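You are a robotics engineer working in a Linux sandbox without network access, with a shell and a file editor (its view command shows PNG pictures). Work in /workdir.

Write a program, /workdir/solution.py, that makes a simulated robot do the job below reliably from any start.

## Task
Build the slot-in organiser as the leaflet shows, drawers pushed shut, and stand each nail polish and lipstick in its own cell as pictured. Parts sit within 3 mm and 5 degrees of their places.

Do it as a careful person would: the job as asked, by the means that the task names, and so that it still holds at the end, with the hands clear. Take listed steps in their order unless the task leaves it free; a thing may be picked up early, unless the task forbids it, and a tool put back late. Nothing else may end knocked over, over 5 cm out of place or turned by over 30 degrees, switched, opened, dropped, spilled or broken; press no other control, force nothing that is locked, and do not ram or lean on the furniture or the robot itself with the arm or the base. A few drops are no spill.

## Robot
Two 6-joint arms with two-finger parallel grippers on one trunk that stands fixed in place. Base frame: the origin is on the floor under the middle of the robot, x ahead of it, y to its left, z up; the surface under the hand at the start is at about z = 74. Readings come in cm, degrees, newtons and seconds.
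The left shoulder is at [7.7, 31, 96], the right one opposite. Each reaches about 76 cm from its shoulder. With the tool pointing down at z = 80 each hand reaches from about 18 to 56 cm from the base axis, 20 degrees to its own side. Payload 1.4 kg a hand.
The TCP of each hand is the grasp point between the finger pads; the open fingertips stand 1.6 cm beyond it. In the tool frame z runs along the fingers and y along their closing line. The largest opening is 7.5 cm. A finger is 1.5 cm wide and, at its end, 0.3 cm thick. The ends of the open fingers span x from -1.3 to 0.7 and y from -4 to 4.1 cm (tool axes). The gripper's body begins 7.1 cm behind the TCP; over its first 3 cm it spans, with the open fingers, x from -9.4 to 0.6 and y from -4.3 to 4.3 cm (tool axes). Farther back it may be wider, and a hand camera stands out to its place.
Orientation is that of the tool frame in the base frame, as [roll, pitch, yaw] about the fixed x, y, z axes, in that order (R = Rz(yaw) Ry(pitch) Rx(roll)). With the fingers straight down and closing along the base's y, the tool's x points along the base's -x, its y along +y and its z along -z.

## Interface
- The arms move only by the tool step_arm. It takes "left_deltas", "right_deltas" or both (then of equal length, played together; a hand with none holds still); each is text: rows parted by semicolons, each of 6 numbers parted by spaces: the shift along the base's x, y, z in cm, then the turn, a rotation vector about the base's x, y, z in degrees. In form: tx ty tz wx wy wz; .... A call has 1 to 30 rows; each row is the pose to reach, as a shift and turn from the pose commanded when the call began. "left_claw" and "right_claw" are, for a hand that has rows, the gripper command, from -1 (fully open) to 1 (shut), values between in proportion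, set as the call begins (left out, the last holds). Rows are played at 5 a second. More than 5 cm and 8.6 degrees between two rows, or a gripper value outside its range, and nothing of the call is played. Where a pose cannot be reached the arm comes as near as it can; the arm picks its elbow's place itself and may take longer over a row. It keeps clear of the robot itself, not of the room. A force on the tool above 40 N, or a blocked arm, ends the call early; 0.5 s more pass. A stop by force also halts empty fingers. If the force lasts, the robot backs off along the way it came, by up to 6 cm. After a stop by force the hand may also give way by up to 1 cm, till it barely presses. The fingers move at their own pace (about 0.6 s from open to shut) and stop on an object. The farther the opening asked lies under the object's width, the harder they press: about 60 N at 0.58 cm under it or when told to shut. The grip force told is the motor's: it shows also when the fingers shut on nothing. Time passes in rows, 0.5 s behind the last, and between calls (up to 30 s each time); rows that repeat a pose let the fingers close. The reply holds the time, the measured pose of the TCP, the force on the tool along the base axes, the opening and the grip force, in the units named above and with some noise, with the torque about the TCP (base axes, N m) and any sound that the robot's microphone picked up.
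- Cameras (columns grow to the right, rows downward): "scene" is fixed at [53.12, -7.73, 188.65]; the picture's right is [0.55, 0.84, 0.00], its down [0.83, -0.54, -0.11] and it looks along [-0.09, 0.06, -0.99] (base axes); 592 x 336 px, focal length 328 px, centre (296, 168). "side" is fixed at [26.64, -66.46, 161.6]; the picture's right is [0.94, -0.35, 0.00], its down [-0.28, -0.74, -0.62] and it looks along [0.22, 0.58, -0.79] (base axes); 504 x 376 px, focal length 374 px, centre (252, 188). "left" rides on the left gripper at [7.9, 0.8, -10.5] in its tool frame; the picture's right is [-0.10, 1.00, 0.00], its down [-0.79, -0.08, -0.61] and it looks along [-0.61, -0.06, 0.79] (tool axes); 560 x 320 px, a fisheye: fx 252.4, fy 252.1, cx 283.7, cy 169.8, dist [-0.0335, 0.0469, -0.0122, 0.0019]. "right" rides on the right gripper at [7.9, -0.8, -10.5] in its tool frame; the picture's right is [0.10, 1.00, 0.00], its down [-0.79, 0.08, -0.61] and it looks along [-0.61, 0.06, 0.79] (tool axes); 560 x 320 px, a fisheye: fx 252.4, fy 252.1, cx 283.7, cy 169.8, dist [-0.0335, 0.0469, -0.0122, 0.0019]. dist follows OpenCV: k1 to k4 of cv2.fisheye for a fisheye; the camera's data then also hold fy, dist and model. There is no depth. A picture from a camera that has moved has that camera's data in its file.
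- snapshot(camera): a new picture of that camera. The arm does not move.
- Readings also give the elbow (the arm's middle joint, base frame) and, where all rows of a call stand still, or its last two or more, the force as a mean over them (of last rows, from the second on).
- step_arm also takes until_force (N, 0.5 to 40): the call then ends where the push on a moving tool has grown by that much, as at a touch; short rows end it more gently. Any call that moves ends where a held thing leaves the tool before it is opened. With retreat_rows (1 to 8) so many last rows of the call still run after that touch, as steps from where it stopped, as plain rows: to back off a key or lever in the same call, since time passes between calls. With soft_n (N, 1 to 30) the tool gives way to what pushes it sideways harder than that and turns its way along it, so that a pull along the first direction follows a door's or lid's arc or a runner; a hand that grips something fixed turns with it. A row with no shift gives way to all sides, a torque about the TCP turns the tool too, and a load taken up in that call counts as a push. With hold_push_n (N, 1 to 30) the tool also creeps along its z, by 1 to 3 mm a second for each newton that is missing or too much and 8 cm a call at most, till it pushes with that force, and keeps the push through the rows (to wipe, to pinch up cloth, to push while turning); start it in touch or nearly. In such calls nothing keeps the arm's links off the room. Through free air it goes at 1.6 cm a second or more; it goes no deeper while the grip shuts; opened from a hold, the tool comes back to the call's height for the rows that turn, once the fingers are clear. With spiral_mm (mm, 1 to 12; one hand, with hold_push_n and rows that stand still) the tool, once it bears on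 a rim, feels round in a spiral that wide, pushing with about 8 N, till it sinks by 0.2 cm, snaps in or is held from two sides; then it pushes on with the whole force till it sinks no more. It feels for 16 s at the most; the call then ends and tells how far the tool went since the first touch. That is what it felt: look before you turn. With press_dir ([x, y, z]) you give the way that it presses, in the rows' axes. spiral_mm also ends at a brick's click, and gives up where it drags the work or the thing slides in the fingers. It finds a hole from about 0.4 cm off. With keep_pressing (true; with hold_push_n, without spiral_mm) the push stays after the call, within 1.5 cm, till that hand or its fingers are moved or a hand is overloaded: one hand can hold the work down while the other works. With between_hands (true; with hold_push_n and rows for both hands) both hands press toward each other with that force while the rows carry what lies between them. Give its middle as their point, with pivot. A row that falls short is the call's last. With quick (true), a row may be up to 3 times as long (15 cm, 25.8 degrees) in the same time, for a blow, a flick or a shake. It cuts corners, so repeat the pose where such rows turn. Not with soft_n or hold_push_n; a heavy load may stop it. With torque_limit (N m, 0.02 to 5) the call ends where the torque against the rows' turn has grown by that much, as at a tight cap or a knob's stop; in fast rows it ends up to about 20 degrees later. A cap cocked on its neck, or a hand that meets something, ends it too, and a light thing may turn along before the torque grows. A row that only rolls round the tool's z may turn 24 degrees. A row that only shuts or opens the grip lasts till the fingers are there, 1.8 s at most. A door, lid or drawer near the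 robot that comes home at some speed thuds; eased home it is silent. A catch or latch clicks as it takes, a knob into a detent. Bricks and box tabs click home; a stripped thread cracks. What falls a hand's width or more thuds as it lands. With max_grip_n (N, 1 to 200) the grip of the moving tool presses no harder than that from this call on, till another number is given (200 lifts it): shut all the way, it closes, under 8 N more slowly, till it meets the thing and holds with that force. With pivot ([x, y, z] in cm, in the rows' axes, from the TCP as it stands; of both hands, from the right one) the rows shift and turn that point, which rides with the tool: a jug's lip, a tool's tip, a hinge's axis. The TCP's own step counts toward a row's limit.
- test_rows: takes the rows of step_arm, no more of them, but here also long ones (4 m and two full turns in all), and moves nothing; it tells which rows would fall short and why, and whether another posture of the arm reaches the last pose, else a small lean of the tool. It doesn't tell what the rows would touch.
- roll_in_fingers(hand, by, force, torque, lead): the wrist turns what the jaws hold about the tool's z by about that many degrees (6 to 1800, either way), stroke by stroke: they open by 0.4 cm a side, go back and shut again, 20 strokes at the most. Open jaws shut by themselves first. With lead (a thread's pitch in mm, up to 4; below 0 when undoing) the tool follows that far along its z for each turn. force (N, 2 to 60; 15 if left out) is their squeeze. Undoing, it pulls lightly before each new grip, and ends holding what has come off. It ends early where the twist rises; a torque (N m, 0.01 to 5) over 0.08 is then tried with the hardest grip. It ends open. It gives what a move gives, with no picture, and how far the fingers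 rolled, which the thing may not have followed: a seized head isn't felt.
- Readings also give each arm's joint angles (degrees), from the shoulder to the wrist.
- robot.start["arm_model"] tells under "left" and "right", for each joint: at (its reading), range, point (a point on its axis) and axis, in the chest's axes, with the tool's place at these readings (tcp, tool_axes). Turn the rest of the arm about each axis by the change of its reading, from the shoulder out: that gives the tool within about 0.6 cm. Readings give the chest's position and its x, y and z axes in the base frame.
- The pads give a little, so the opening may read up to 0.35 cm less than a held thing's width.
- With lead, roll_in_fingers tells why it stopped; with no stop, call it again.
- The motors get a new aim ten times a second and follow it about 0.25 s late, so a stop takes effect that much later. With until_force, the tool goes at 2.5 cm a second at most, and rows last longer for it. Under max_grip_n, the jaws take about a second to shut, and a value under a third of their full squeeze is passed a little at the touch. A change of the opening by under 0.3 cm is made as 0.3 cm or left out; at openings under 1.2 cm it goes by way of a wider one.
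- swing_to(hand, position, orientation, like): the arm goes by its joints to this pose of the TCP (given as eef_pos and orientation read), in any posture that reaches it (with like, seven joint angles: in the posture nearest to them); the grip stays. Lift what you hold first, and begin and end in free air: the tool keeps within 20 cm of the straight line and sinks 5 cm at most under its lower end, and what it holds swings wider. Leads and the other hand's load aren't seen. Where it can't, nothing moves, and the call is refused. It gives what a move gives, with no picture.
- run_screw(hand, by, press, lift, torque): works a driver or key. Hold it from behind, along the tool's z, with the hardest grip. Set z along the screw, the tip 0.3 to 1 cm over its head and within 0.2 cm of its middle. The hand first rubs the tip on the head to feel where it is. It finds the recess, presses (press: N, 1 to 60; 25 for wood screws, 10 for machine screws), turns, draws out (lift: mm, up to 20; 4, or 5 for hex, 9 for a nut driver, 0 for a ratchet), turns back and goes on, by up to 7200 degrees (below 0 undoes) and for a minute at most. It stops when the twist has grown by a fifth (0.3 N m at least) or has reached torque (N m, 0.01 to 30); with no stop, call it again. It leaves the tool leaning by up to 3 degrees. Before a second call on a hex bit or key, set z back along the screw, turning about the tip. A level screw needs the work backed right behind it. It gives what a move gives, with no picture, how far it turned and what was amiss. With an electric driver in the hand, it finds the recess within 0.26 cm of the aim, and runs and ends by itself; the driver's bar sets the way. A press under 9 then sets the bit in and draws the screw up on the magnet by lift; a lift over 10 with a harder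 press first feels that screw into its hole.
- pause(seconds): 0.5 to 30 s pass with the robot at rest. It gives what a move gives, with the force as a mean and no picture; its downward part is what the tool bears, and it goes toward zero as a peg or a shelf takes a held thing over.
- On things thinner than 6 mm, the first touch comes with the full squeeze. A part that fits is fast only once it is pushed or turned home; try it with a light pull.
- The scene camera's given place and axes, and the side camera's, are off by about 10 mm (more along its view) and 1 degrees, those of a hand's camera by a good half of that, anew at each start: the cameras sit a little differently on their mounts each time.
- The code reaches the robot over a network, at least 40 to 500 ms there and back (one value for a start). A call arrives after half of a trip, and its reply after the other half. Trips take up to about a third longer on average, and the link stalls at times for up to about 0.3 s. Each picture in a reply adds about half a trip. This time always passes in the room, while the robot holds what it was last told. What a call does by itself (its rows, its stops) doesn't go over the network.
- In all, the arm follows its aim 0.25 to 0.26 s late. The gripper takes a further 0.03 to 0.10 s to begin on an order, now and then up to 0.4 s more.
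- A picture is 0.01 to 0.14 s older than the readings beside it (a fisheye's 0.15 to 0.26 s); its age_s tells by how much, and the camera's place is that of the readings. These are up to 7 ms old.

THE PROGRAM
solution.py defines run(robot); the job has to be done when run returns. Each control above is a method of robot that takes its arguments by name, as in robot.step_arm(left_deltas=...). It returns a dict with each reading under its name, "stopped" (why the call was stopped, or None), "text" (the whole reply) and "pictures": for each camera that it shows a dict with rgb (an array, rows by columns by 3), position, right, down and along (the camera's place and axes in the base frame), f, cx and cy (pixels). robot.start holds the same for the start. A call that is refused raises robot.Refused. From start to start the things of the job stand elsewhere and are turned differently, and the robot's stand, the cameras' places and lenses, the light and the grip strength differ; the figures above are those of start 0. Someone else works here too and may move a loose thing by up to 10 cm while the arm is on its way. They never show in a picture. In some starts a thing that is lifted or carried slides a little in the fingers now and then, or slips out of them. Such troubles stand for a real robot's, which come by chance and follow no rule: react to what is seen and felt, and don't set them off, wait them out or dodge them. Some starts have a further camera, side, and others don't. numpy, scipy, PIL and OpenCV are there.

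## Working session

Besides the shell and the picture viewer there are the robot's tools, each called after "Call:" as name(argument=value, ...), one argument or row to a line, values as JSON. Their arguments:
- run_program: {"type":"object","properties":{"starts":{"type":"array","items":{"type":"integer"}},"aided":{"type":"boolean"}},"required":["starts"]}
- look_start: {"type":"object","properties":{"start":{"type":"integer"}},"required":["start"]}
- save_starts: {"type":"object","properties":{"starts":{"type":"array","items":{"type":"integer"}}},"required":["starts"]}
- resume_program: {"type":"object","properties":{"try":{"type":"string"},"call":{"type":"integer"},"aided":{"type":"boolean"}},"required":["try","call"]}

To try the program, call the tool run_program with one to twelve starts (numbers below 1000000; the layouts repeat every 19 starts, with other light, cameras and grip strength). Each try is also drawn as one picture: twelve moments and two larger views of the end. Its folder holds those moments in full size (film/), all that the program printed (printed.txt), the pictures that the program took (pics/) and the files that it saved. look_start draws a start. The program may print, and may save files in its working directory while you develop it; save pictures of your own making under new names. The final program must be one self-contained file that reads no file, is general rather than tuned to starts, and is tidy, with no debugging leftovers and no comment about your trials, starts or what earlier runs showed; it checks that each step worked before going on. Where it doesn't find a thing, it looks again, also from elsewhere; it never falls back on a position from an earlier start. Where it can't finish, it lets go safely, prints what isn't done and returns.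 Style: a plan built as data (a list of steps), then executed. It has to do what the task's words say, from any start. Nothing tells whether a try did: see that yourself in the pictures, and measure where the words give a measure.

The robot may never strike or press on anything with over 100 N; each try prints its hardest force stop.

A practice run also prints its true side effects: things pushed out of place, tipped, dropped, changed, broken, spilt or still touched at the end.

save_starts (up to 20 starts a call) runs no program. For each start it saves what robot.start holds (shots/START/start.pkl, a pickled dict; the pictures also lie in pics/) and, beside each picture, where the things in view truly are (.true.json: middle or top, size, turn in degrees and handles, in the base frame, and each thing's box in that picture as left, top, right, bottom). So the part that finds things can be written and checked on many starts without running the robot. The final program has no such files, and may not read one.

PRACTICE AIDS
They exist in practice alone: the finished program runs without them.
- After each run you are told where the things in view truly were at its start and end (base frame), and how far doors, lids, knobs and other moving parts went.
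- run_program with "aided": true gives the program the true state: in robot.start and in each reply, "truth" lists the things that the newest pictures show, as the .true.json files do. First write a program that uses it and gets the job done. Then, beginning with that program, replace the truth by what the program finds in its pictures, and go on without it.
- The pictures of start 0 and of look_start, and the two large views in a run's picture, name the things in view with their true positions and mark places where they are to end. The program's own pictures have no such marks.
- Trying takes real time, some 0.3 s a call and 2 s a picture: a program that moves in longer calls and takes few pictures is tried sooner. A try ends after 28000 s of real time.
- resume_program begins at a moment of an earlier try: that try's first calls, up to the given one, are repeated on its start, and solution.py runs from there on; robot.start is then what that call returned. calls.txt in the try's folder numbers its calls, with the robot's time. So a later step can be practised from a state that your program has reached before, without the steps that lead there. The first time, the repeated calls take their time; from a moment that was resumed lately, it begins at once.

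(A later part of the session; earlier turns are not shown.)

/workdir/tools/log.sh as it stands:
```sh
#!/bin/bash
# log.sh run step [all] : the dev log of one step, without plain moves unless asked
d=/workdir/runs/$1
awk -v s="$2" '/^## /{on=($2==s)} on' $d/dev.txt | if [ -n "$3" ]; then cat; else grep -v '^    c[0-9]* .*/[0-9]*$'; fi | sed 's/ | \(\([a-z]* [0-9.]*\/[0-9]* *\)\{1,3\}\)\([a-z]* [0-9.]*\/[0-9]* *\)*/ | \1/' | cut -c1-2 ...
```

Call:
run_program(
  starts=[38,39,40,41,42,43,44,45,46,47,48,49],
  aided=true,
)

```text
start 38: the program ran to its end; ended at 1579 s after 769 calls; force stops 0; side effects: none; picture: runs/029_start38/film.png
truly, at the start (base frame, cm): organiser base middle [51.7, -5.2, 75.0], turned 14.0 degrees; back panel middle [63.7, 26.5, 77.5], turned -90.0 degrees; side panel middle [59.3, 32.8, 77.5], turned -90.0 degrees; side panel middle [59.3, 20.2, 77.5], turned -90.0 degrees; small drawer middle [47.7, -30.5, 76.7], turned -90.0 degrees; small drawer middle [47.7, -42.5, 76.7], turned -90.0 degrees; top deck middle [60.5, -36.5, 76.2], turned -90.0 degrees; long divider middle [54.9, 26.5, 76.0], turned -90.0 degrees; short divider middle [50.7, 32.5, 76.0], turned -90.0 degrees; short divider middle [50.7, 20.5, 76.0], turned -90.0 degrees; short divider middle [46.5, 26.5, 76.0], turned -90.0 degrees; teal nail polish middle [33.6, -36.9, 78.0], turned 130.0 degrees; yellow nail polish middle [41.2, -21.6, 78.0], turned -24.0 degrees; blue nail polish middle [33.9, -42.9, 78.0], turned -93.0 degrees; green nail polish middle [39.7, -37.6, 78.5], turned -81.0 degrees; red lipstick middle [55.0, 12.0, 77.7], turned 39.0 degrees
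truly, at the end (base frame, cm): organiser base middle [39.6, -0.4, 75.0], turned -104.0 degrees; back panel middle [43.2, -1.3, 77.8], turned 76.0 degrees; side panel middle [41.8, 8.2, 77.8], turned -14.0 degrees; side panel middle [37.6, -9.1, 77.8], turned -14.0 degrees; small drawer middle [39.1, 4.3, 77.8], turned -104.0 degrees; small drawer middle [37.1, -4.4, 77.8], turned -104.0 degrees; top deck middle [39.6, -0.3, 81.9], turned -104.0 degrees; long divider middle [39.6, -0.3, 82.7], turned -104.0 degrees; short divider middle [40.6, 3.9, 82.7], turned 166.0 degrees; short divider middle [38.6, -4.6, 82.7], turned -13.0 degrees; short divider middle [39.6, -0.3, 82.7], turned -14.0 degrees; teal nail polish middle [43.1, 5.5, 85.2], turned -139.0 degrees; yellow nail polish middle [42.0, 1.4, 85.2], turned 23.0 degrees; blue nail polish middle [41.0, -3.0, 85.2], turned -62.0 degrees; green nail polish middle [40.0, -7.0, 85.2], turned 10.0 degrees; red lipstick middle [39.4, 6.5, 84.9], turned -157.0 degrees
F 24 orange lipstick c689 the orange lipstick does not sit in its place
F 24 orange lipstick c732 the orange lipstick does not sit in its place
done to 99

start 39: the program ran to its end; ended at 1354 s after 673 calls; force stops 0; side effects: none; picture: runs/029_start39/film.png
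truly, at the start (base frame, cm): organiser base middle [45.2, -2.8, 75.0], turned -19.0 degrees; back panel middle [58.7, 21.5, 77.5], turned -90.0 degrees; side panel middle [54.3, 27.8, 77.5], turned -90.0 degrees; side panel middle [54.3, 15.2, 77.5], turned -90.0 degrees; small drawer middle [41.2, -38.2, 76.7], turned 90.0 degrees; small drawer middle [41.5, -48.1, 76.7], turned -92.0 degrees; top deck middle [54.5, -42.6, 76.2], turned -92.0 degrees; long divider middle [49.9, 21.5, 76.0], turned -90.0 degrees; short divider middle [45.7, 27.5, 76.0], turned -90.0 degrees; short divider middle [45.7, 15.5, 76.0], turned -90.0 degrees; short divider middle [41.5, 21.5, 76.0], turned -90.0 degrees; teal nail polish middle [33.0, -44.6, 78.5], turned -92.0 degrees; yellow nail polish middle [33.4, -21.8, 78.0], turned 62.0 degrees; blue nail polish middle [32.8, -50.4, 78.5], turned -92.0 degrees; green nail polish middle [33.3, -38.8, 78.5], turned -92.0 degrees; red lipstick middle [38.4, 32.8, 78.2], turned 89.0 degrees
truly, at the end (base frame, cm): organiser base middle [38.5, -5.5, 75.0], turned -105.0 degrees; back panel middle [42.1, -6.5, 77.8], turned -105.0 degrees; side panel middle [40.9, 3.1, 77.8], turned -15.0 degrees; side panel middle [36.3, -14.1, 77.8], turned -15.0 degrees; small drawer middle [38.1, -0.9, 77.8], turned -105.0 degrees; small drawer middle [35.9, -9.4, 77.8], turned -105.0 degrees; top deck middle [38.5, -5.5, 81.9], turned -105.0 degrees; long divider middle [38.5, -5.5, 82.7], turned 75.0 degrees; short divider middle [39.6, -1.2, 82.7], turned -15.0 degrees; short divider middle [37.4, -9.7, 82.7], turned -15.0 degrees; short divider middle [38.5, -5.5, 82.7], turned -15.0 degrees; teal nail polish middle [41.8, 0.4, 85.2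], turned 56.0 degrees; yellow nail polish middle [41.2, -4.1, 85.2], turned 62.0 degrees; blue nail polish middle [39.9, -8.0, 85.2], turned 42.0 degrees; green nail polish middle [38.8, -12.5, 85.2], turned 147.0 degrees; red lipstick middle [38.1, 1.4, 84.9], turned 73.0 degrees
done to 99

start 40: the program ran to its end; ended at 1902 s after 872 calls; force stops 0; side effects: none; picture: runs/029_start40/film.png
truly, at the start (base frame, cm): organiser base middle [58.3, -0.3, 75.0], turned -169.0 degrees; back panel middle [68.7, 29.4, 77.5], turned -92.0 degrees; side panel middle [64.6, 35.9, 77.5], turned -92.0 degrees; side panel middle [64.0, 23.3, 77.5], turned -92.0 degrees; small drawer middle [54.9, -23.4, 76.7], turned -90.0 degrees; small drawer middle [54.9, -35.4, 76.7], turned -90.0 degrees; top deck middle [67.7, -29.3, 76.2], turned -90.0 degrees; long divider middle [59.9, 29.8, 76.0], turned -92.0 degrees; short divider middle [56.0, 36.0, 76.0], turned -92.0 degrees; short divider middle [55.5, 24.0, 76.0], turned -92.0 degrees; short divider middle [51.5, 30.1, 76.0], turned -92.0 degrees; teal nail polish middle [46.3, -32.3, 78.5], turned -90.0 degrees; yellow nail polish middle [46.3, -20.7, 78.5], turned -90.0 degrees; blue nail polish middle [41.4, -42.1, 78.0], turned 54.0 degrees; green nail polish middle [41.1, -28.2, 78.0], turned 155.0 degrees; red lipstick middle [54.1, 44.4, 77.7], turned 72.0 degrees
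truly, at the end (base frame, cm): organiser base middle [41.1, 2.0, 75.0], turned -93.0 degrees; back panel middle [44.8, 1.8, 77.8], turned 87.0 degrees; side panel middle [41.6, 10.9, 77.8], turned -3.0 degrees; side panel middle [40.7, -6.9, 77.8], turned -3.0 degrees; small drawer middle [39.7, 6.5, 77.8], turned -93.0 degrees; small drawer middle [39.3, -2.4, 77.8], turned -93.0 degrees; top deck middle [41.1, 2.0, 81.9], turned -93.0 degrees; long divider middle [41.1, 2.0, 82.7], turned 87.0 degrees; short divider middle [41.3, 6.4, 82.7], turned 177.0 degrees; short divider middle [40.8, -2.4, 82.7], turned -3.0 degrees; short divider middle [41.1, 2.0, 82.7], turned 177.0 degrees; teal nail polish middle [43.6, 8.4, 85.2], turned -17.0 degrees; yellow nail polish middle [43.0, 4.1, 85.2], turned -49.0 degrees; blue nail polish middle [42.9, -0.4, 85.2], turned 80.0 degrees; green nail polish middle [42.8, -4.7, 85.2], turned 167.0 degrees; red lipstick middle [39.3, 8.6, 84.9], turned 175.0 degrees
F 22 pink lipstick c627 the pink lipstick does not sit in its place
F 22 pink lipstick c673 the pink lipstick does not sit in its place
F 23 purple lipstick c754 the purple lipstick does not sit in its place
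F 23 purple lipstick c794 the purple lipstick does not sit in its place
done to 99

start 41: the program ran to its end; ended at 237 s after 86 calls; force stops 0; side effects: org side1 is still touched; picture: runs/029_start41/film.png
truly, at the start (base frame, cm): organiser base middle [50.3, -9.8, 75.0], turned -174.0 degrees; back panel middle [58.7, 21.5, 77.5], turned -90.0 degrees; side panel middle [54.3, 27.8, 77.5], turned -90.0 degrees; side panel middle [54.3, 15.2, 77.5], turned -90.0 degrees; small drawer middle [43.4, -37.1, 76.7], turned -94.0 degrees; small drawer middle [42.6, -49.1, 76.7], turned -94.0 degrees; top deck middle [55.7, -43.9, 76.2], turned -94.0 degrees; long divider middle [49.9, 21.5, 76.0], turned -90.0 degrees; short divider middle [45.7, 27.5, 76.0], turned -90.0 degrees; short divider middle [45.7, 15.5, 76.0], turned -90.0 degrees; short divider middle [41.5, 21.5, 76.0], turned -90.0 degrees; teal nail polish middle [29.1, -27.4, 78.0], turned 18.0 degrees; yellow nail polish middle [35.0, -33.8, 78.5], turned -94.0 degrees; blue nail polish middle [32.4, -47.1, 78.5], turned 71.0 degrees; green nail polish middle [34.6, -39.6, 78.5], turned -94.0 degrees; red lipstick middle [63.9, 29.0, 77.7], turned 162.0 degrees
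truly, at the end (base frame, cm): organiser base middle [36.0, -6.3, 75.0], turned -108.0 degrees; back panel middle [58.0, 21.3, 75.7], turned -91.0 degrees; side panel middle [42.4, 0.6, 82.4], turned -108.0 degrees; side panel middle [54.4, 15.2, 77.5], turned -90.0 degrees; small drawer middle [43.4, -37.1, 76.7], turned -94.0 degrees; small drawer middle [42.6, -49.1, 76.7], turned -94.0 degrees; top deck middle [55.7, -43.9, 76.2], turned -94.0 degrees; long divider middle [50.0, 21.5, 76.0], turned -90.0 degrees; short divider middle [45.8, 27.5, 76.0], turned -90.0 degrees; short divider middle [45.8, 15.5, 76.0], turned -90.0 degrees; short divider middle [41.6, 21.5, 76.0], turned -90.0 degrees; teal nail polish middle [29.1, -27.4, 78.0], turned 18.0 degrees; yellow nail polish middle [35.0, -33.8, 78.5], turned -94.0 degrees; blue nail polish middle [32.4, -47.1, 78.5], turned 71.0 degrees; green nail polish middle [34.6, -39.6, 78.5], turned -94.0 degrees; red lipstick middle [63.9, 29.0, 77.7], turned 162.0 degrees
F 2 base c15 the base is not where it was
F 4 back panel c41 stopped in row 6 (left hand): the held thing left the tool; the comman
F 4 back panel c61 the back panel is not where it was
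F 4 back panel c66 the back panel is not where it was
F 4 back panel c71 the back panel is not where it was
F 4 back panel c76 the back panel is not where it was
F 4 back panel c81 the back panel is not where it was
GAVE UP 4 the back panel is not where it was

start 42: the program ran to its end; ended at 903 s after 414 calls; force stops 0; side effects: org drawer1 is still touched; picture: runs/029_start42/film.png
truly, at the start (base frame, cm): organiser base middle [61.0, -3.2, 75.0], turned -118.0 degrees; back panel middle [68.7, 26.5, 77.5], turned -90.0 degrees; side panel middle [64.3, 32.8, 77.5], turned -90.0 degrees; side panel middle [64.3, 20.2, 77.5], turned -90.0 degrees; small drawer middle [42.3, -15.7, 76.2], turned -175.0 degrees; small drawer middle [54.8, -42.1, 76.7], turned -90.0 degrees; top deck middle [67.6, -36.1, 76.2], turned -90.0 degrees; long divider middle [59.9, 26.5, 76.0], turned -90.0 degrees; short divider middle [55.7, 32.5, 76.0], turned -90.0 degrees; short divider middle [55.7, 20.5, 76.0], turned -90.0 degrees; short divider middle [51.5, 26.5, 76.0], turned -90.0 degrees; teal nail polish middle [59.3, -50.9, 78.0], turned -52.0 degrees; yellow nail polish middle [46.2, -27.4, 78.5], turned -90.0 degrees; blue nail polish middle [39.0, -29.4, 78.0], turned -100.0 degrees; green nail polish middle [52.2, -34.1, 78.5], turned -20.0 degrees; red lipstick middle [48.7, 29.8, 78.2], turned 93.0 degrees
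truly, at the end (base frame, cm): organiser base middle [43.8, -0.5, 75.0], turned -91.0 degrees; back panel middle [47.5, -0.6, 77.8], turned -91.0 degrees; side panel middle [44.0, 8.4, 77.8], turned -1.0 degrees; side panel middle [43.8, -9.4, 77.8], turned -1.0 degrees; small drawer middle [32.3, -5.6, 77.9], turned -1.0 degrees; small drawer middle [42.4, 3.9, 77.8], turned -91.0 degrees; top deck middle [43.9, -0.5, 81.9], turned -91.0 degrees; long divider middle [48.7, 26.4, 76.0], turned -90.0 degrees; short divider middle [44.4, 32.4, 76.0], turned -90.0 degrees; short divider middle [44.5, 20.4, 76.0], turned -90.0 degrees; short divider middle [40.3, 26.4, 76.0], turned -90.0 degrees; teal nail polish middle [59.3, -50.9, 78.0], turned -52.0 degrees; yellow nail polish middle [47.7, -44.4, 78.5], turned -120.0 degrees; blue nail polish middle [43.1, -54.1, 78.0], turned 70.0 degrees; green nail polish middle [52.2, -34.1, 78.5], turned -20.0 degrees; red lipstick middle [37.4, 29.7, 78.2], turned 93.0 degrees
F 2 base c23 stopped in row 5 (right hand): the held thing left the tool; the comma
F 2 base c39 stopped in row 13 (right hand): the held thing left the tool; the comm
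F 2 base c51 the base is not where it was
F 10 second drawer c263 the second drawer is not where it was
F 10 second drawer c271 the second drawer is not where it was
F 10 second drawer c334 the second drawer did not go home
F 10 second drawer c346 the second drawer was held in a way that does not reach its place
F 10 second drawer c374 the second drawer did not slip in
F 10 second drawer c394 the second drawer did not slip in
GAVE UP 10 the second drawer did not slip in

start 43: the program ran to its end; ended at 1652 s after 864 calls; force stops 0; side effects: none; picture: runs/029_start43/film.png
truly, at the start (base frame, cm): organiser base middle [52.6, -8.7, 75.0], turned 80.0 degrees; back panel middle [63.7, 26.5, 77.5], turned -90.0 degrees; side panel middle [59.3, 32.8, 77.5], turned -90.0 degrees; side panel middle [59.3, 20.2, 77.5], turned -90.0 degrees; small drawer middle [49.2, -33.0, 76.7], turned -93.0 degrees; small drawer middle [49.2, -44.5, 76.7], turned 8.0 degrees; top deck middle [61.6, -39.7, 76.2], turned -93.0 degrees; long divider middle [54.9, 26.5, 76.0], turned -90.0 degrees; short divider middle [50.7, 32.5, 76.0], turned -90.0 degrees; short divider middle [50.7, 20.5, 76.0], turned -90.0 degrees; short divider middle [46.5, 26.5, 76.0], turned -90.0 degrees; teal nail polish middle [35.5, -29.2, 78.0], turned 152.0 degrees; yellow nail polish middle [40.7, -29.8, 78.5], turned -93.0 degrees; blue nail polish middle [40.0, -48.8, 78.5], turned -153.0 degrees; green nail polish middle [40.4, -35.6, 78.5], turned -93.0 degrees; red lipstick middle [37.9, 31.9, 78.2], turned -134.0 degrees
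truly, at the end (base frame, cm): organiser base middle [39.5, 0.5, 75.0], turned -89.0 degrees; back panel middle [43.2, 0.6, 77.8], turned -89.0 degrees; side panel middle [39.4, 9.4, 77.8], turned 1.0 degrees; side panel middle [39.8, -8.4, 77.8], turned 1.0 degrees; small drawer middle [38.0, -3.9, 77.8], turned -89.0 degrees; small drawer middle [37.8, 4.9, 77.8], turned -89.0 degrees; top deck middle [39.5, 0.5, 81.9], turned -89.0 degrees; long divider middle [39.5, 0.6, 82.7], turned -89.0 degrees; short divider middle [39.4, 4.9, 82.7], turned -178.0 degrees; short divider middle [39.6, -3.9, 82.7], turned 1.0 degrees; short divider middle [39.5, 0.5, 82.7], turned 2.0 degrees; teal nail polish middle [41.4, 7.4, 85.2], turned -146.0 degrees; yellow nail polish middle [41.6, 2.8, 85.2], turned -92.0 degrees; blue nail polish middle [41.3, -1.4, 85.2], turned -17.0 degrees; green nail polish middle [41.7, -6.2, 85.2], turned -77.0 degrees; red lipstick middle [37.0, 7.0, 84.9], turned 169.0 degrees
F 19 blue polish c531 the blue polish does not sit in its place
F 19 blue polish c570 the blue polish does not sit in its place
F 21 red lipstick c676 the red lipstick does not sit in its place
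F 21 red lipstick c708 the red lipstick did not go home
F 23 purple lipstick c796 the purple lipstick is not where it was
done to 99

start 44: the program ran to its end; ended at 1296 s after 679 calls; force stops 0; side effects: none; picture: runs/029_start44/film.png
truly, at the start (base frame, cm): organiser base middle [59.4, -4.1, 75.0], turned 103.0 degrees; back panel middle [68.7, 26.5, 77.5], turned -90.0 degrees; side panel middle [64.3, 32.8, 77.5], turned -90.0 degrees; side panel middle [64.3, 20.2, 77.5], turned -90.0 degrees; small drawer middle [43.4, -11.6, 76.2], turned -46.0 degrees; small drawer middle [50.9, -44.7, 76.7], turned -99.0 degrees; top deck middle [64.5, -40.9, 76.2], turned -99.0 degrees; long divider middle [59.9, 26.5, 76.0], turned -90.0 degrees; short divider middle [55.7, 32.5, 76.0], turned -90.0 degrees; short divider middle [55.7, 20.5, 76.0], turned -90.0 degrees; short divider middle [51.5, 26.5, 76.0], turned -90.0 degrees; teal nail polish middle [47.9, -37.1, 78.5], turned -103.0 degrees; yellow nail polish middle [53.8, -32.7, 78.5], turned -177.0 degrees; blue nail polish middle [42.3, -44.0, 78.5], turned -84.0 degrees; green nail polish middle [42.6, -35.5, 78.5], turned 24.0 degrees; red lipstick middle [52.9, 18.7, 78.2], turned 174.0 degrees
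truly, at the end (base frame, cm): organiser base middle [41.8, -0.7, 75.0], turned -92.0 degrees; back panel middle [45.5, -0.8, 77.8], turned -92.0 degrees; side panel middle [42.2, 8.2, 77.8], turned -2.0 degrees; side panel middle [41.7, -9.6, 77.8], turned -2.0 degrees; small drawer middle [40.1, -5.0, 77.8], turned -92.0 degrees; small drawer middle [40.4, 3.8, 77.8], turned -92.0 degrees; top deck middle [41.8, -0.6, 81.9], turned -92.0 degrees; long divider middle [41.8, -0.6, 82.7], turned -92.0 degrees; short divider middle [42.0, 3.8, 82.7], turned 178.0 degrees; short divider middle [41.7, -5.0, 82.7], turned -2.0 degrees; short divider middle [41.8, -0.6, 82.7], turned -2.0 degrees; teal nail polish middle [44.0, 5.9, 85.2], turned -43.0 degrees; yellow nail polish middle [43.9, 1.3, 85.2], turned 18.0 degrees; blue nail polish middle [43.7, -3.1, 85.2], turned -54.0 degrees; green nail polish middle [43.5, -7.5, 85.2], turned 38.0 degrees; red lipstick middle [55.3, 11.6, 75.9], turned 174.0 degrees
F 18 yellow polish c525 the yellow polish does not sit in its place
F 19 blue polish c602 the blue polish does not sit in its place
F 21 red lipstick c670 stopped in row 20 (left hand): the held thing left the tool; the comma
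F 21 red lipstick c676 no free place for the red lipstick
F 21 red lipstick c677 no free place for the red lipstick
F 21 red lipstick c679 no free place for the red lipstick
F 21 red lipstick c679 no free place for the red lipstick
F 21 red lipstick c679 no free place for the red lipstick
GAVE UP 21 no free place for the red lipstick

start 45: the program ran to its end; ended at 1563 s after 761 calls; force stops 0; side effects: org lipstick purple is still touched; picture: runs/029_start45/film.png
truly, at the start (base frame, cm): organiser base middle [51.5, -13.1, 75.0], turned -31.0 degrees; back panel middle [68.6, 15.6, 77.5], turned -91.0 degrees; side panel middle [64.4, 22.0, 77.5], turned -91.0 degrees; side panel middle [64.0, 9.4, 77.5], turned -91.0 degrees; small drawer middle [54.0, -42.5, 76.7], turned -92.0 degrees; small drawer middle [53.6, -54.5, 76.7], turned -92.0 degrees; top deck middle [66.6, -48.9, 76.2], turned -92.0 degrees; long divider middle [59.8, 15.8, 76.0], turned -91.0 degrees; short divider middle [55.7, 21.9, 76.0], turned -91.0 degrees; short divider middle [55.4, 9.9, 76.0], turned -91.0 degrees; short divider middle [51.4, 16.1, 76.0], turned -91.0 degrees; teal nail polish middle [44.8, -53.6, 78.5], turned -95.0 degrees; yellow nail polish middle [42.5, -29.5, 78.0], turned 44.0 degrees; blue nail polish middle [39.9, -45.4, 78.0], turned -90.0 degrees; green nail polish middle [45.3, -45.4, 78.5], turned -92.0 degrees; red lipstick middle [52.4, 25.6, 78.2], turned 171.0 degrees
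truly, at the end (base frame, cm): organiser base middle [45.1, -10.5, 75.0], turned -121.0 degrees; back panel middle [48.3, -12.4, 77.8], turned -121.0 degrees; side panel middle [49.8, -2.9, 77.8], turned -31.0 degrees; side panel middle [40.6, -18.2, 77.8], turned -31.0 degrees; small drawer middle [46.0, -5.9, 77.8], turned -121.0 degrees; small drawer middle [41.5, -13.5, 77.8], turned -121.0 degrees; top deck middle [45.1, -10.5, 81.9], turned -121.0 degrees; long divider middle [45.1, -10.5, 82.7], turned -121.0 degrees; short divider middle [47.4, -6.8, 82.7], turned 149.0 degrees; short divider middle [42.9, -14.3, 82.7], turned 149.0 degrees; short divider middle [45.2, -10.5, 82.7], turned 149.0 degrees; teal nail polish middle [50.4, -5.9, 85.2], turned -68.0 degrees; yellow nail polish middle [47.9, -9.6, 85.2], turned 117.0 degrees; blue nail polish middle [45.7, -13.2, 85.2], turned -32.0 degrees; green nail polish middle [43.5, -17.0, 85.2], turned -18.0 degrees; red lipstick middle [46.5, -3.9, 84.9], turned 81.0 degrees
F 17 teal polish c468 the teal polish did not go home
F 23 purple lipstick c678 the purple lipstick is not where it was
F 23 purple lipstick c691 the purple lipstick is not where it was
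F 23 purple lipstick c705 the purple lipstick is not where it was
F 23 purple lipstick c719 the purple lipstick is not where it was
F 23 purple lipstick c733 the purple lipstick is not where it was
F 23 purple lipstick c747 the purple lipstick is not where it was
GAVE UP 23 the purple lipstick is not where it was

start 46: the program ran to its end; ended at 1460 s after 714 calls; force stops 0; side effects: none; picture: runs/029_start46/film.png
truly, at the start (base frame, cm): organiser base middle [43.1, -15.1, 75.0], turned 147.0 degrees; back panel middle [59.8, 20.1, 77.5], turned -92.0 degrees; side panel middle [55.6, 26.6, 77.5], turned -92.0 degrees; side panel middle [55.2, 14.0, 77.5], turned -92.0 degrees; small drawer middle [42.7, -35.5, 76.7], turned -90.0 degrees; small drawer middle [42.7, -47.5, 76.7], turned -90.0 degrees; top deck middle [55.5, -41.5, 76.2], turned -90.0 degrees; long divider middle [51.0, 20.4, 76.0], turned -92.0 degrees; short divider middle [47.0, 26.5, 76.0], turned -92.0 degrees; short divider middle [46.6, 14.5, 76.0], turned -92.0 degrees; short divider middle [42.6, 20.7, 76.0], turned -92.0 degrees; teal nail polish middle [33.4, -56.4, 78.0], turned 123.0 degrees; yellow nail polish middle [32.6, -30.8, 78.5], turned -78.0 degrees; blue nail polish middle [34.1, -50.2, 78.5], turned -90.0 degrees; green nail polish middle [28.6, -36.7, 78.0], turned -161.0 degrees; red lipstick middle [36.5, 23.8, 78.2], turned -92.0 degrees
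truly, at the end (base frame, cm): organiser base middle [39.4, -8.0, 75.0], turned -108.0 degrees; back panel middle [42.9, -9.1, 77.8], turned -108.0 degrees; side panel middle [42.2, 0.5, 77.8], turned -18.0 degrees; side panel middle [36.8, -16.5, 77.8], turned -18.0 degrees; small drawer middle [36.6, -11.8, 77.8], turned -108.0 degrees; small drawer middle [39.2, -3.3, 77.8], turned -108.0 degrees; top deck middle [39.4, -8.0, 81.9], turned -107.0 degrees; long divider middle [39.4, -7.9, 82.7], turned 73.0 degrees; short divider middle [40.7, -3.7, 82.7], turned 163.0 degrees; short divider middle [38.1, -12.1, 82.7], turned -17.0 degrees; short divider middle [39.4, -8.0, 82.7], turned -17.0 degrees; teal nail polish middle [43.5, -2.3, 85.2], turned -105.0 degrees; yellow nail polish middle [41.8, -6.3, 85.2], turned -64.0 degrees; blue nail polish middle [40.7, -10.7, 85.2], turned 163.0 degrees; green nail polish middle [39.3, -14.9, 85.2], turned -162.0 degrees; red lipstick middle [39.4, -1.0, 84.9], turned -154.0 degrees
F 17 teal polish c400 the teal polish did not go home
F 23 purple lipstick c608 the purple lipstick did not go home
F 24 orange lipstick c679 the orange lipstick does not sit in its place
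done to 99

start 47: the program ran to its end; ended at 1354 s after 735 calls; force stops 0; side effects: none; picture: runs/029_start47/film.png
truly, at the start (base frame, cm): organiser base middle [54.6, -2.6, 75.0], turned -101.0 degrees; back panel middle [63.7, 31.5, 77.5], turned -90.0 degrees; side panel middle [59.3, 37.8, 77.5], turned -90.0 degrees; side panel middle [59.3, 25.2, 77.5], turned -90.0 degrees; small drawer middle [37.9, -1.5, 76.2], turned -121.0 degrees; small drawer middle [48.9, -39.3, 76.7], turned -89.0 degrees; top deck middle [61.6, -33.1, 76.2], turned -89.0 degrees; long divider middle [54.9, 31.5, 76.0], turned -90.0 degrees; short divider middle [50.7, 37.5, 76.0], turned -90.0 degrees; short divider middle [50.7, 25.5, 76.0], turned -90.0 degrees; short divider middle [46.5, 31.5, 76.0], turned -90.0 degrees; teal nail polish middle [34.9, -31.7, 78.0], turned 80.0 degrees; yellow nail polish middle [47.7, -27.8, 78.5], turned 107.0 degrees; blue nail polish middle [39.7, -38.9, 78.5], turned -77.0 degrees; green nail polish middle [40.2, -30.5, 78.5], turned -89.0 degrees; red lipstick middle [38.4, 31.7, 78.2], turned 92.0 degrees
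truly, at the end (base frame, cm): organiser base middle [40.8, 2.6, 75.0], turned -91.0 degrees; back panel middle [44.5, 2.5, 77.8], turned -91.0 degrees; side panel middle [41.0, 11.5, 77.8], turned -1.0 degrees; side panel middle [40.7, -6.3, 77.8], turned -1.0 degrees; small drawer middle [39.2, -1.8, 77.8], turned -91.0 degrees; small drawer middle [39.3, 7.0, 77.8], turned -91.0 degrees; top deck middle [40.8, 2.6, 81.9], turned -91.0 degrees; long divider middle [40.7, 2.7, 82.7], turned 89.0 degrees; short divider middle [40.8, 7.0, 82.7], turned 179.0 degrees; short divider middle [40.7, -1.8, 82.7], turned -1.0 degrees; short divider middle [40.8, 2.6, 82.7], turned 179.0 degrees; teal nail polish middle [42.9, 9.1, 85.2], turned 79.0 degrees; yellow nail polish middle [42.7, 4.9, 85.2], turned -180.0 degrees; blue nail polish middle [42.6, 0.6, 85.2], turned 71.0 degrees; green nail polish middle [42.7, -4.0, 85.2], turned -75.0 degrees; red lipstick middle [38.7, 9.3, 84.9], turned 47.0 degrees
F 18 yellow polish c503 the yellow polish did not go home
done to 99

start 48: the program ran to its end; ended at 321 s after 137 calls; force stops 0; side effects: none; picture: runs/029_start48/film.png
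truly, at the start (base frame, cm): organiser base middle [50.3, -4.4, 75.0], turned -7.0 degrees; back panel middle [68.7, 31.5, 77.5], turned -90.0 degrees; side panel middle [64.3, 37.8, 77.5], turned -90.0 degrees; side panel middle [64.3, 25.2, 77.5], turned -90.0 degrees; small drawer middle [53.7, -28.0, 76.7], turned -92.0 degrees; small drawer middle [53.4, -40.0, 76.7], turned -92.0 degrees; top deck middle [66.4, -34.3, 76.2], turned -92.0 degrees; long divider middle [59.9, 31.5, 76.0], turned -90.0 degrees; short divider middle [55.7, 37.5, 76.0], turned -90.0 degrees; short divider middle [55.7, 25.5, 76.0], turned -90.0 degrees; short divider middle [51.5, 31.5, 76.0], turned -90.0 degrees; teal nail polish middle [44.9, -36.6, 78.5], turned -92.0 degrees; yellow nail polish middle [45.2, -25.0, 78.5], turned -92.0 degrees; blue nail polish middle [44.7, -42.4, 78.5], turned -92.0 degrees; green nail polish middle [45.0, -30.8, 78.5], turned -92.0 degrees; red lipstick middle [44.3, 28.3, 78.2], turned 106.0 degrees
truly, at the end (base frame, cm): organiser base middle [42.6, 2.6, 75.0], turned -90.0 degrees; back panel middle [46.3, 2.6, 77.8], turned 90.0 degrees; side panel middle [42.7, 11.5, 77.8], turned 0.0 degrees; side panel middle [51.4, 17.9, 76.1], turned -88.0 degrees; small drawer middle [53.7, -28.0, 76.7], turned -92.0 degrees; small drawer middle [53.4, -40.0, 76.7], turned -92.0 degrees; top deck middle [66.4, -34.3, 76.2], turned -92.0 degrees; long divider middle [49.8, 30.9, 76.0], turned -89.0 degrees; short divider middle [45.6, 36.9, 76.0], turned -89.0 degrees; short divider middle [45.8, 24.9, 76.0], turned -89.0 degrees; short divider middle [41.5, 30.8, 76.0], turned -89.0 degrees; teal nail polish middle [44.9, -36.6, 78.5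], turned -92.0 degrees; yellow nail polish middle [45.2, -25.0, 78.5], turned -92.0 degrees; blue nail polish middle [44.7, -42.4, 78.5], turned -92.0 degrees; green nail polish middle [45.0, -30.8, 78.5], turned -92.0 degrees; red lipstick middle [34.4, 27.5, 78.2], turned 107.0 degrees
F 6 right side c120 stopped in row 7 (left hand): the held thing left the tool; the comman
F 6 right side c134 there is no place for the organiser that the hands can reach
F 6 right side c135 there is no place for the organiser that the hands can reach
F 6 right side c137 there is no place for the organiser that the hands can reach
F 6 right side c137 there is no place for the organiser that the hands can reach
F 6 right side c137 there is no place for the organiser that the hands can reach
GAVE UP 6 there is no place for the organiser that the hands can reach

start 49: the program ran to its end; ended at 1515 s after 771 calls; force stops 0; side effects: none; picture: runs/029_start49/film.png
truly, at the start (base frame, cm): organiser base middle [51.5, -20.0, 75.0], turned -94.0 degrees; back panel middle [58.7, 11.5, 77.5], turned -90.0 degrees; side panel middle [54.3, 17.8, 77.5], turned -90.0 degrees; side panel middle [54.3, 5.2, 77.5], turned -90.0 degrees; small drawer middle [33.1, -23.2, 76.2], turned 30.0 degrees; small drawer middle [42.4, -55.1, 76.7], turned 87.0 degrees; top deck middle [56.1, -51.2, 76.2], turned -101.0 degrees; long divider middle [49.9, 11.5, 76.0], turned -90.0 degrees; short divider middle [45.7, 17.5, 76.0], turned -90.0 degrees; short divider middle [45.7, 5.5, 76.0], turned -90.0 degrees; short divider middle [41.5, 11.5, 76.0], turned -90.0 degrees; teal nail polish middle [41.8, -65.7, 78.0], turned 57.0 degrees; yellow nail polish middle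 [36.8, -38.6, 78.5], turned -101.0 degrees; blue nail polish middle [41.0, -46.5, 78.5], turned 64.0 degrees; green nail polish middle [34.8, -46.4, 78.5], turned 66.0 degrees; red lipstick middle [35.4, 22.9, 78.2], turned -91.0 degrees
truly, at the end (base frame, cm): organiser base middle [40.8, -16.4, 75.0], turned -137.0 degrees; back panel middle [43.3, -19.1, 77.8], turned -137.0 degrees; side panel middle [47.4, -10.4, 77.8], turned -47.0 degrees; side panel middle [34.3, -22.5, 77.8], turned -47.0 degrees; small drawer middle [43.0, -12.2, 77.8], turned -137.0 degrees; small drawer middle [36.5, -18.2, 77.8], turned -137.0 degrees; top deck middle [40.8, -16.4, 81.9], turned -137.0 degrees; long divider middle [40.8, -16.4, 82.7], turned -137.0 degrees; short divider middle [44.0, -13.4, 82.7], turned 133.0 degrees; short divider middle [37.6, -19.4, 82.7], turned 133.0 degrees; short divider middle [40.8, -16.5, 82.7], turned 133.0 degrees; teal nail polish middle [46.8, -13.6, 85.2], turned 130.0 degrees; yellow nail polish middle [43.9, -16.3, 85.2], turned -117.0 degrees; blue nail polish middle [40.5, -19.6, 85.2], turned 2.0 degrees; green nail polish middle [37.4, -22.3, 85.2], turned 154.0 degrees; red lipstick middle [43.7, -10.5, 84.9], turned -61.0 degrees
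F 21 red lipstick c602 the red lipstick did not go home
F 21 red lipstick c626 the red lipstick did not go home
F 21 red lipstick c650 the red lipstick did not go home
done to 99
```

```bash
cd /workdir; tools/log.sh 029_start41 4 all | head -70
```

```text
## 4 fit_in back panel 0
    c30 t88 l n17 at[57.8 28.4 86.5] off[-0.23 0.02 0.02 -0.0 0.2 -0.1] F[-1 -0 -0] w7.50/0
  L31 0.3s l[-0.46 -0.54 0.03 -0.3 0.8 0.2] | bacpan 0.92/79 rac 0.67/70 rigsid 0.92/32 
     truth bacpan err[-0.35 -0.54 0.01] yaw -89.5/-90 tilt 0.4/0
    c32 t91 l n4 at[57.9 28.4 86.3] off[-0.13 -0.03 -0.10 0.1 0.2 -0.2] F[-0 0 1] w3.01/0
    c33 t94 l n9 at[58.7 28.5 82.5] off[-0.02 -0.02 -0.01 0.1 -0.0 -0.2] F[-1 -1 -0] w3.01/0
  L34 0.2s l[0.31 0.02 -0.03 0.1 0.1 0.2] | bacpan 0.86/95 rac 0.49/68 lefsid 0.75/79 
     truth bacpan err[-0.38 -0.93 0.04] yaw -89.8/-90 tilt 0.1/0
    c35 t96 l n4 at[58.7 28.0 82.6] off[-0.05 0.19 -0.02 0.1 0.1 0.3] F[-1 0 0] w3.01/0
  L36 0.2s l[0.07 0.00 0.01 -0.0 0.0 -0.2] | bacpan 0.92/101 rac 0.50/69 lefsid 0.76/84 
     truth bacpan err[-0.38 -0.38 0.06] yaw -89.8/-90 tilt 0.1/0
    c37 t100 l n9 at[58.8 27.7 80.1] off[0.11 -0.06 0.25 -0.1 -0.5 -0.1] F[-0 1 0] w3.01/0
    c38 t102 l n4 at[58.3 27.7 80.0] off[-0.39 -0.09 0.12 -0.2 0.9 0.1] F[-2 0 1] w0.54/55
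    c39 t104 l n8 at[58.3 27.6 81.9] off[0.04 -0.09 0.18 -0.2 0.1 -0.0] F[-0 0 -1] w0.54/55
    c40 t110 r n23 at[21.0 -42.6 103.0] off[0.02 -0.04 -0.02 -0.3 -0.2 -0.1] F[0 0 -0] w2.43/0
    c41 t112 l n22 at[57.8 23.8 90.1] off[0.00 0.00 0.00 0.0 0.0 0.0] F[1 -0 0] w0.00/40 stopped in row 6 (left hand): the held thing left the tool; the commanded pose is now the measured one
FAILED stopped in row 6 (left hand): the held thing left the tool; the commanded pose is now the measured one
== f4_0 call 41 cpu 26
## 4 fit_in back panel 1
    c42 t114 l n2 at[57.7 23.9 90.1] off[-0.09 0.11 -0.05 0.0 0.5 0.1] F[-1 0 -0] w1.20/0
    c43 t116 l n9 at[57.7 24.1 92.0] off[-0.02 0.15 -0.09 0.2 0.0 -0.0] F[0 0 0] w1.20/0
  L44 0.2s l[-0.25 0.06 -0.06 -0.1 -0.6 -0.4] | bacpan 0.81/67 lefsid 0.99/47 redlip 0.95/18 
     truth bacpan err[-3.99 -3.37 1.80] yaw -89.8/-91 tilt 0.0/90 lefsid err[-0.51 -0.56 0.06] yaw -89.8/-90 tilt 0.1/0
    c45 t120 l n10 at[47.2 24.8 97.0] off[0.16 -0.15 0.25 -0.3 -0.2 -0.2] F[1 1 1] w1.20/0
    c46 t122 l n2 at[47.0 24.9 97.0] off[0.01 -0.08 0.18 -0.1 -0.2 -0.0] F[-1 0 -0] w7.41/0
  find back panel 0.92 [45.2 21.6 74.5] yaw 90 tilt 0
  L47 0.0s l[-0.03 0.00 -0.02 -0.0 -0.1 -0.0] | bacpan 0.61/47
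     truth bacpan err[-3.91 -2.97 1.80] yaw -89.7/-91 tilt 0.0/90
  L47w 0.1s l[-0.54 -0.04 -0.35 -0.5 -1.1 -0.0] | bacpan 0.74/50
     truth bacpan err[-3.81 -2.88 1.80] yaw -89.8/-91 tilt 0.0/90
  L47 0.0s l[-0.01 -0.01 0.02 -0.0 0.0 0.0] | bacpan 0.61/71
     truth bacpan err[-12.82 0.32 1.80] yaw -90.0/-91 tilt 0.0/90
  L47w 0.1s l[-0.37 -1.35 -0.87 2.5 -1.0 -0.0] | bacpan 0.56/72
     truth bacpan err[-11.38 0.59 1.80] yaw -90.0/-91 tilt 0.0/90
    c48 t131 l n30 at[54.5 23.1 86.5] off[-0.15 -0.19 0.12 0.3 0.4 -0.2] F[-1 1 -0] w7.41/0
    c49 t132 l n2 at[54.5 23.1 86.5] off[-0.15 -0.19 0.12 0.3 0.4 -0.2] F[-2 0 0] w7.41/0
  L50 0.2s l[-0.04 0.12 0.42 0.3 -0.4 0.1] | bacpan 0.77/83 rigsid 1.00/44 rac 0.81/57 
     truth bacpan err[-3.95 -2.75 1.81] yaw -89.6/-91 tilt 0.0/90 rigsid err[-0.32 -0.75 0.03] yaw -89.6/-90 tilt 0.2/0
    c51 t135 l n4 at[54.5 23.1 86.5] off[-0.12 -0.18 0.05 0.1 0.3 0.1] F[-0 -0 -0] w3.00/0
    c52 t138 l n9 at[54.6 22.9 83.1] off[0.03 -0.10 0.25 0.4 -0.0 0.1] F[-1 0 0] w3.00/0
  L53 0.2s l[-0.08 -0.05 -0.01 -0.0 -0.0 -0.2] | bacpan 0.73/91 rigsid 1.00/46 rac 0.79/60 
     truth bacpan err[-3.95 -2.68 1.81] yaw -89.7/-91 tilt 0.0/90 rigsid err[-0.33 -0.86 0.02] yaw -89.6/-90 tilt 0.1/0
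    c54 t141 l n9 at[54.6 22.5 80.2] off[0.02 -0.00 0.14 0.4 0.2 0.2] F[-0 1 0] w3.00/0
    c55 t143 l n4 at[54.6 22.4 80.0] off[0.03 -0.06 -0.10 0.1 -0.1 0.2] F[1 0 -0] w0.53/54
    c56 t145 l n8 at[54.5 22.3 81.8] off[-0.08 -0.14 0.00 -0.1 0.4 0.3] F[-0 0 -1] w0.53/55
    c57 t151 l n23 at[44.1 -4.7 84.2] off[0.09 -0.27 0.46 -0.4 -0.2 0.1] F[-0 0 -0] w0.53/55
    c58 t156 r n19 at[25.8 -7.9 94.7] off[0.19 -0.10 0.03 0.0 -0.4 0.3] F[1 -0 0] w2.43/0
    c59 t158 r n2 at[25.8 -7.9 94.8] off[0.22 -0.10 0.15 0.1 -0.8 -0.0] F[0 -0 -0] w7.48/0
  L61 0.7s l[-0.58 -0.14 0.25 -0.1 -0.3 1.1] r[-0.74 -0.02 0.18 -0.8 -0.0 2.2] | bacpan 0.27/163 bas 0.77/340 rac 0.61/27 grip[-0.45 -0.19 -0.50 -1.9 4.8 0.2]
     truth bacpan err[-16.04 -29.10 5.27] yaw -109.2/-91 tilt 7.5/90 bas err[2.26 -0.60 0.00] yaw -110.0/-108 tilt 0.1/0
  L61w 1.1s l[-0.38 -2.98 0.04 -0.2 -0.6 1.9] r[-0.77 -0.12 0.13 -1.1 0.3 2.0] | bacpan 0.32/163 bas 0.97/444 rac 0.76/29 grip[0.02 -0.22 0.31 -0.2 1.5 0.2]
     truth bacpan err[-13.52 -30.30 6.08] yaw -109.7/-91 tilt 6.3/90 bas err[2.18 -0.56 0.01] yaw -109.7/-108 tilt 0.0/0
FAILED the back panel is not where it was
== f4_1 call 61 cpu 30
## 4 fit_in back panel 2
    c62 t166 r n18 at[21.1 -42.6 102.9] off[0.19 -0.02 -0.13 -0.1 -0.1 0.2] F[-1 0 0] w7.48/0
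    c63 t167 l n5 at[41.2 -4.3 85.0] off[0.12 -0.34 0.34 -0.7 -0.1 -0.1] F[1 -1 -1] w0.53/55
    c64 t173 r n23 at[24.9 -7.7 94.4] off[0.19 -0.04 -0.18 -0.2 -0.4 -0.1] F[0 1 1] w7.48/0
  L66 0.5s l[-0.08 0.01 -0.03 -0.0 0.0 0.2] r[-0.06 -0.03 -0.00 -0.0 -0.2 0.1] | bacpan 0.10/163 bas 0.97/364 rac 0.68/27 grip[0.07 0.00 0.18 0.3 1.1 -0.2]
     truth bacpan err[-16.27 -29.79 6.31] yaw -110.6/-91 tilt 7.1/90 bas err[2.16 -0.54 0.01] yaw -109.7/-108 tilt 0.0/0
  L66w 0.6s l[-0.08 -0.01 -0.04 0.0 0.0 0.3] r[-0.06 -0.06 0.02 -0.1 -0.2 0.1] | bacpan 0.10/162 bas 0.97/364 rac 0.67/26 grip[0.04 0.01 -0.01 0.4 2.6 -0.3]
     truth bacpan err[-16.28 -29.82 6.13] yaw -110.8/-91 tilt 8.0/90 bas err[2.18 -0.55 0.01] yaw -109.8/-108 tilt 0.0/0
FAILED the back panel is not where it was
== f4_2 call 66 cpu 32
## 4 fit_in back panel 3
    c67 t181 r n22 at[21.1 -42.6 103.1] off[0.19 -0.10 0.03 -0.3 -0.2 0.3] F[0 0 0] w7.48/0
    c68 t183 l n5 at[40.5 -4.1 85.0] off[0.15 -0.39 0.41 -0.5 -0.0 0.3] F[0 -0 -0] w0.53/55
    c69 t189 r n22 at[23.7 -10.3 93.1] off[0.26 -0.04 0.06 0.4 -0.4 -0.2] F[1 2 0] w7.48/0
  L71 0.6s l[0.07 -0.03 -0.26 -0.1 -0.6 -0.1] r[0.14 -0.15 0.09 -0.3 -0.1 0.0] | bacpan 0.08/186 bas 0.96/420 rac 0.64/52 grip[0.13 -0.00 0.20 0.3 0.4 -0.4]
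     truth bacpan err[-16.41 -29.90 6.57] yaw -109.4/-91 tilt 7.6/90 bas err[2.19 -0.61 -0.00] yaw -109.7/-108 tilt 0.0/0
```

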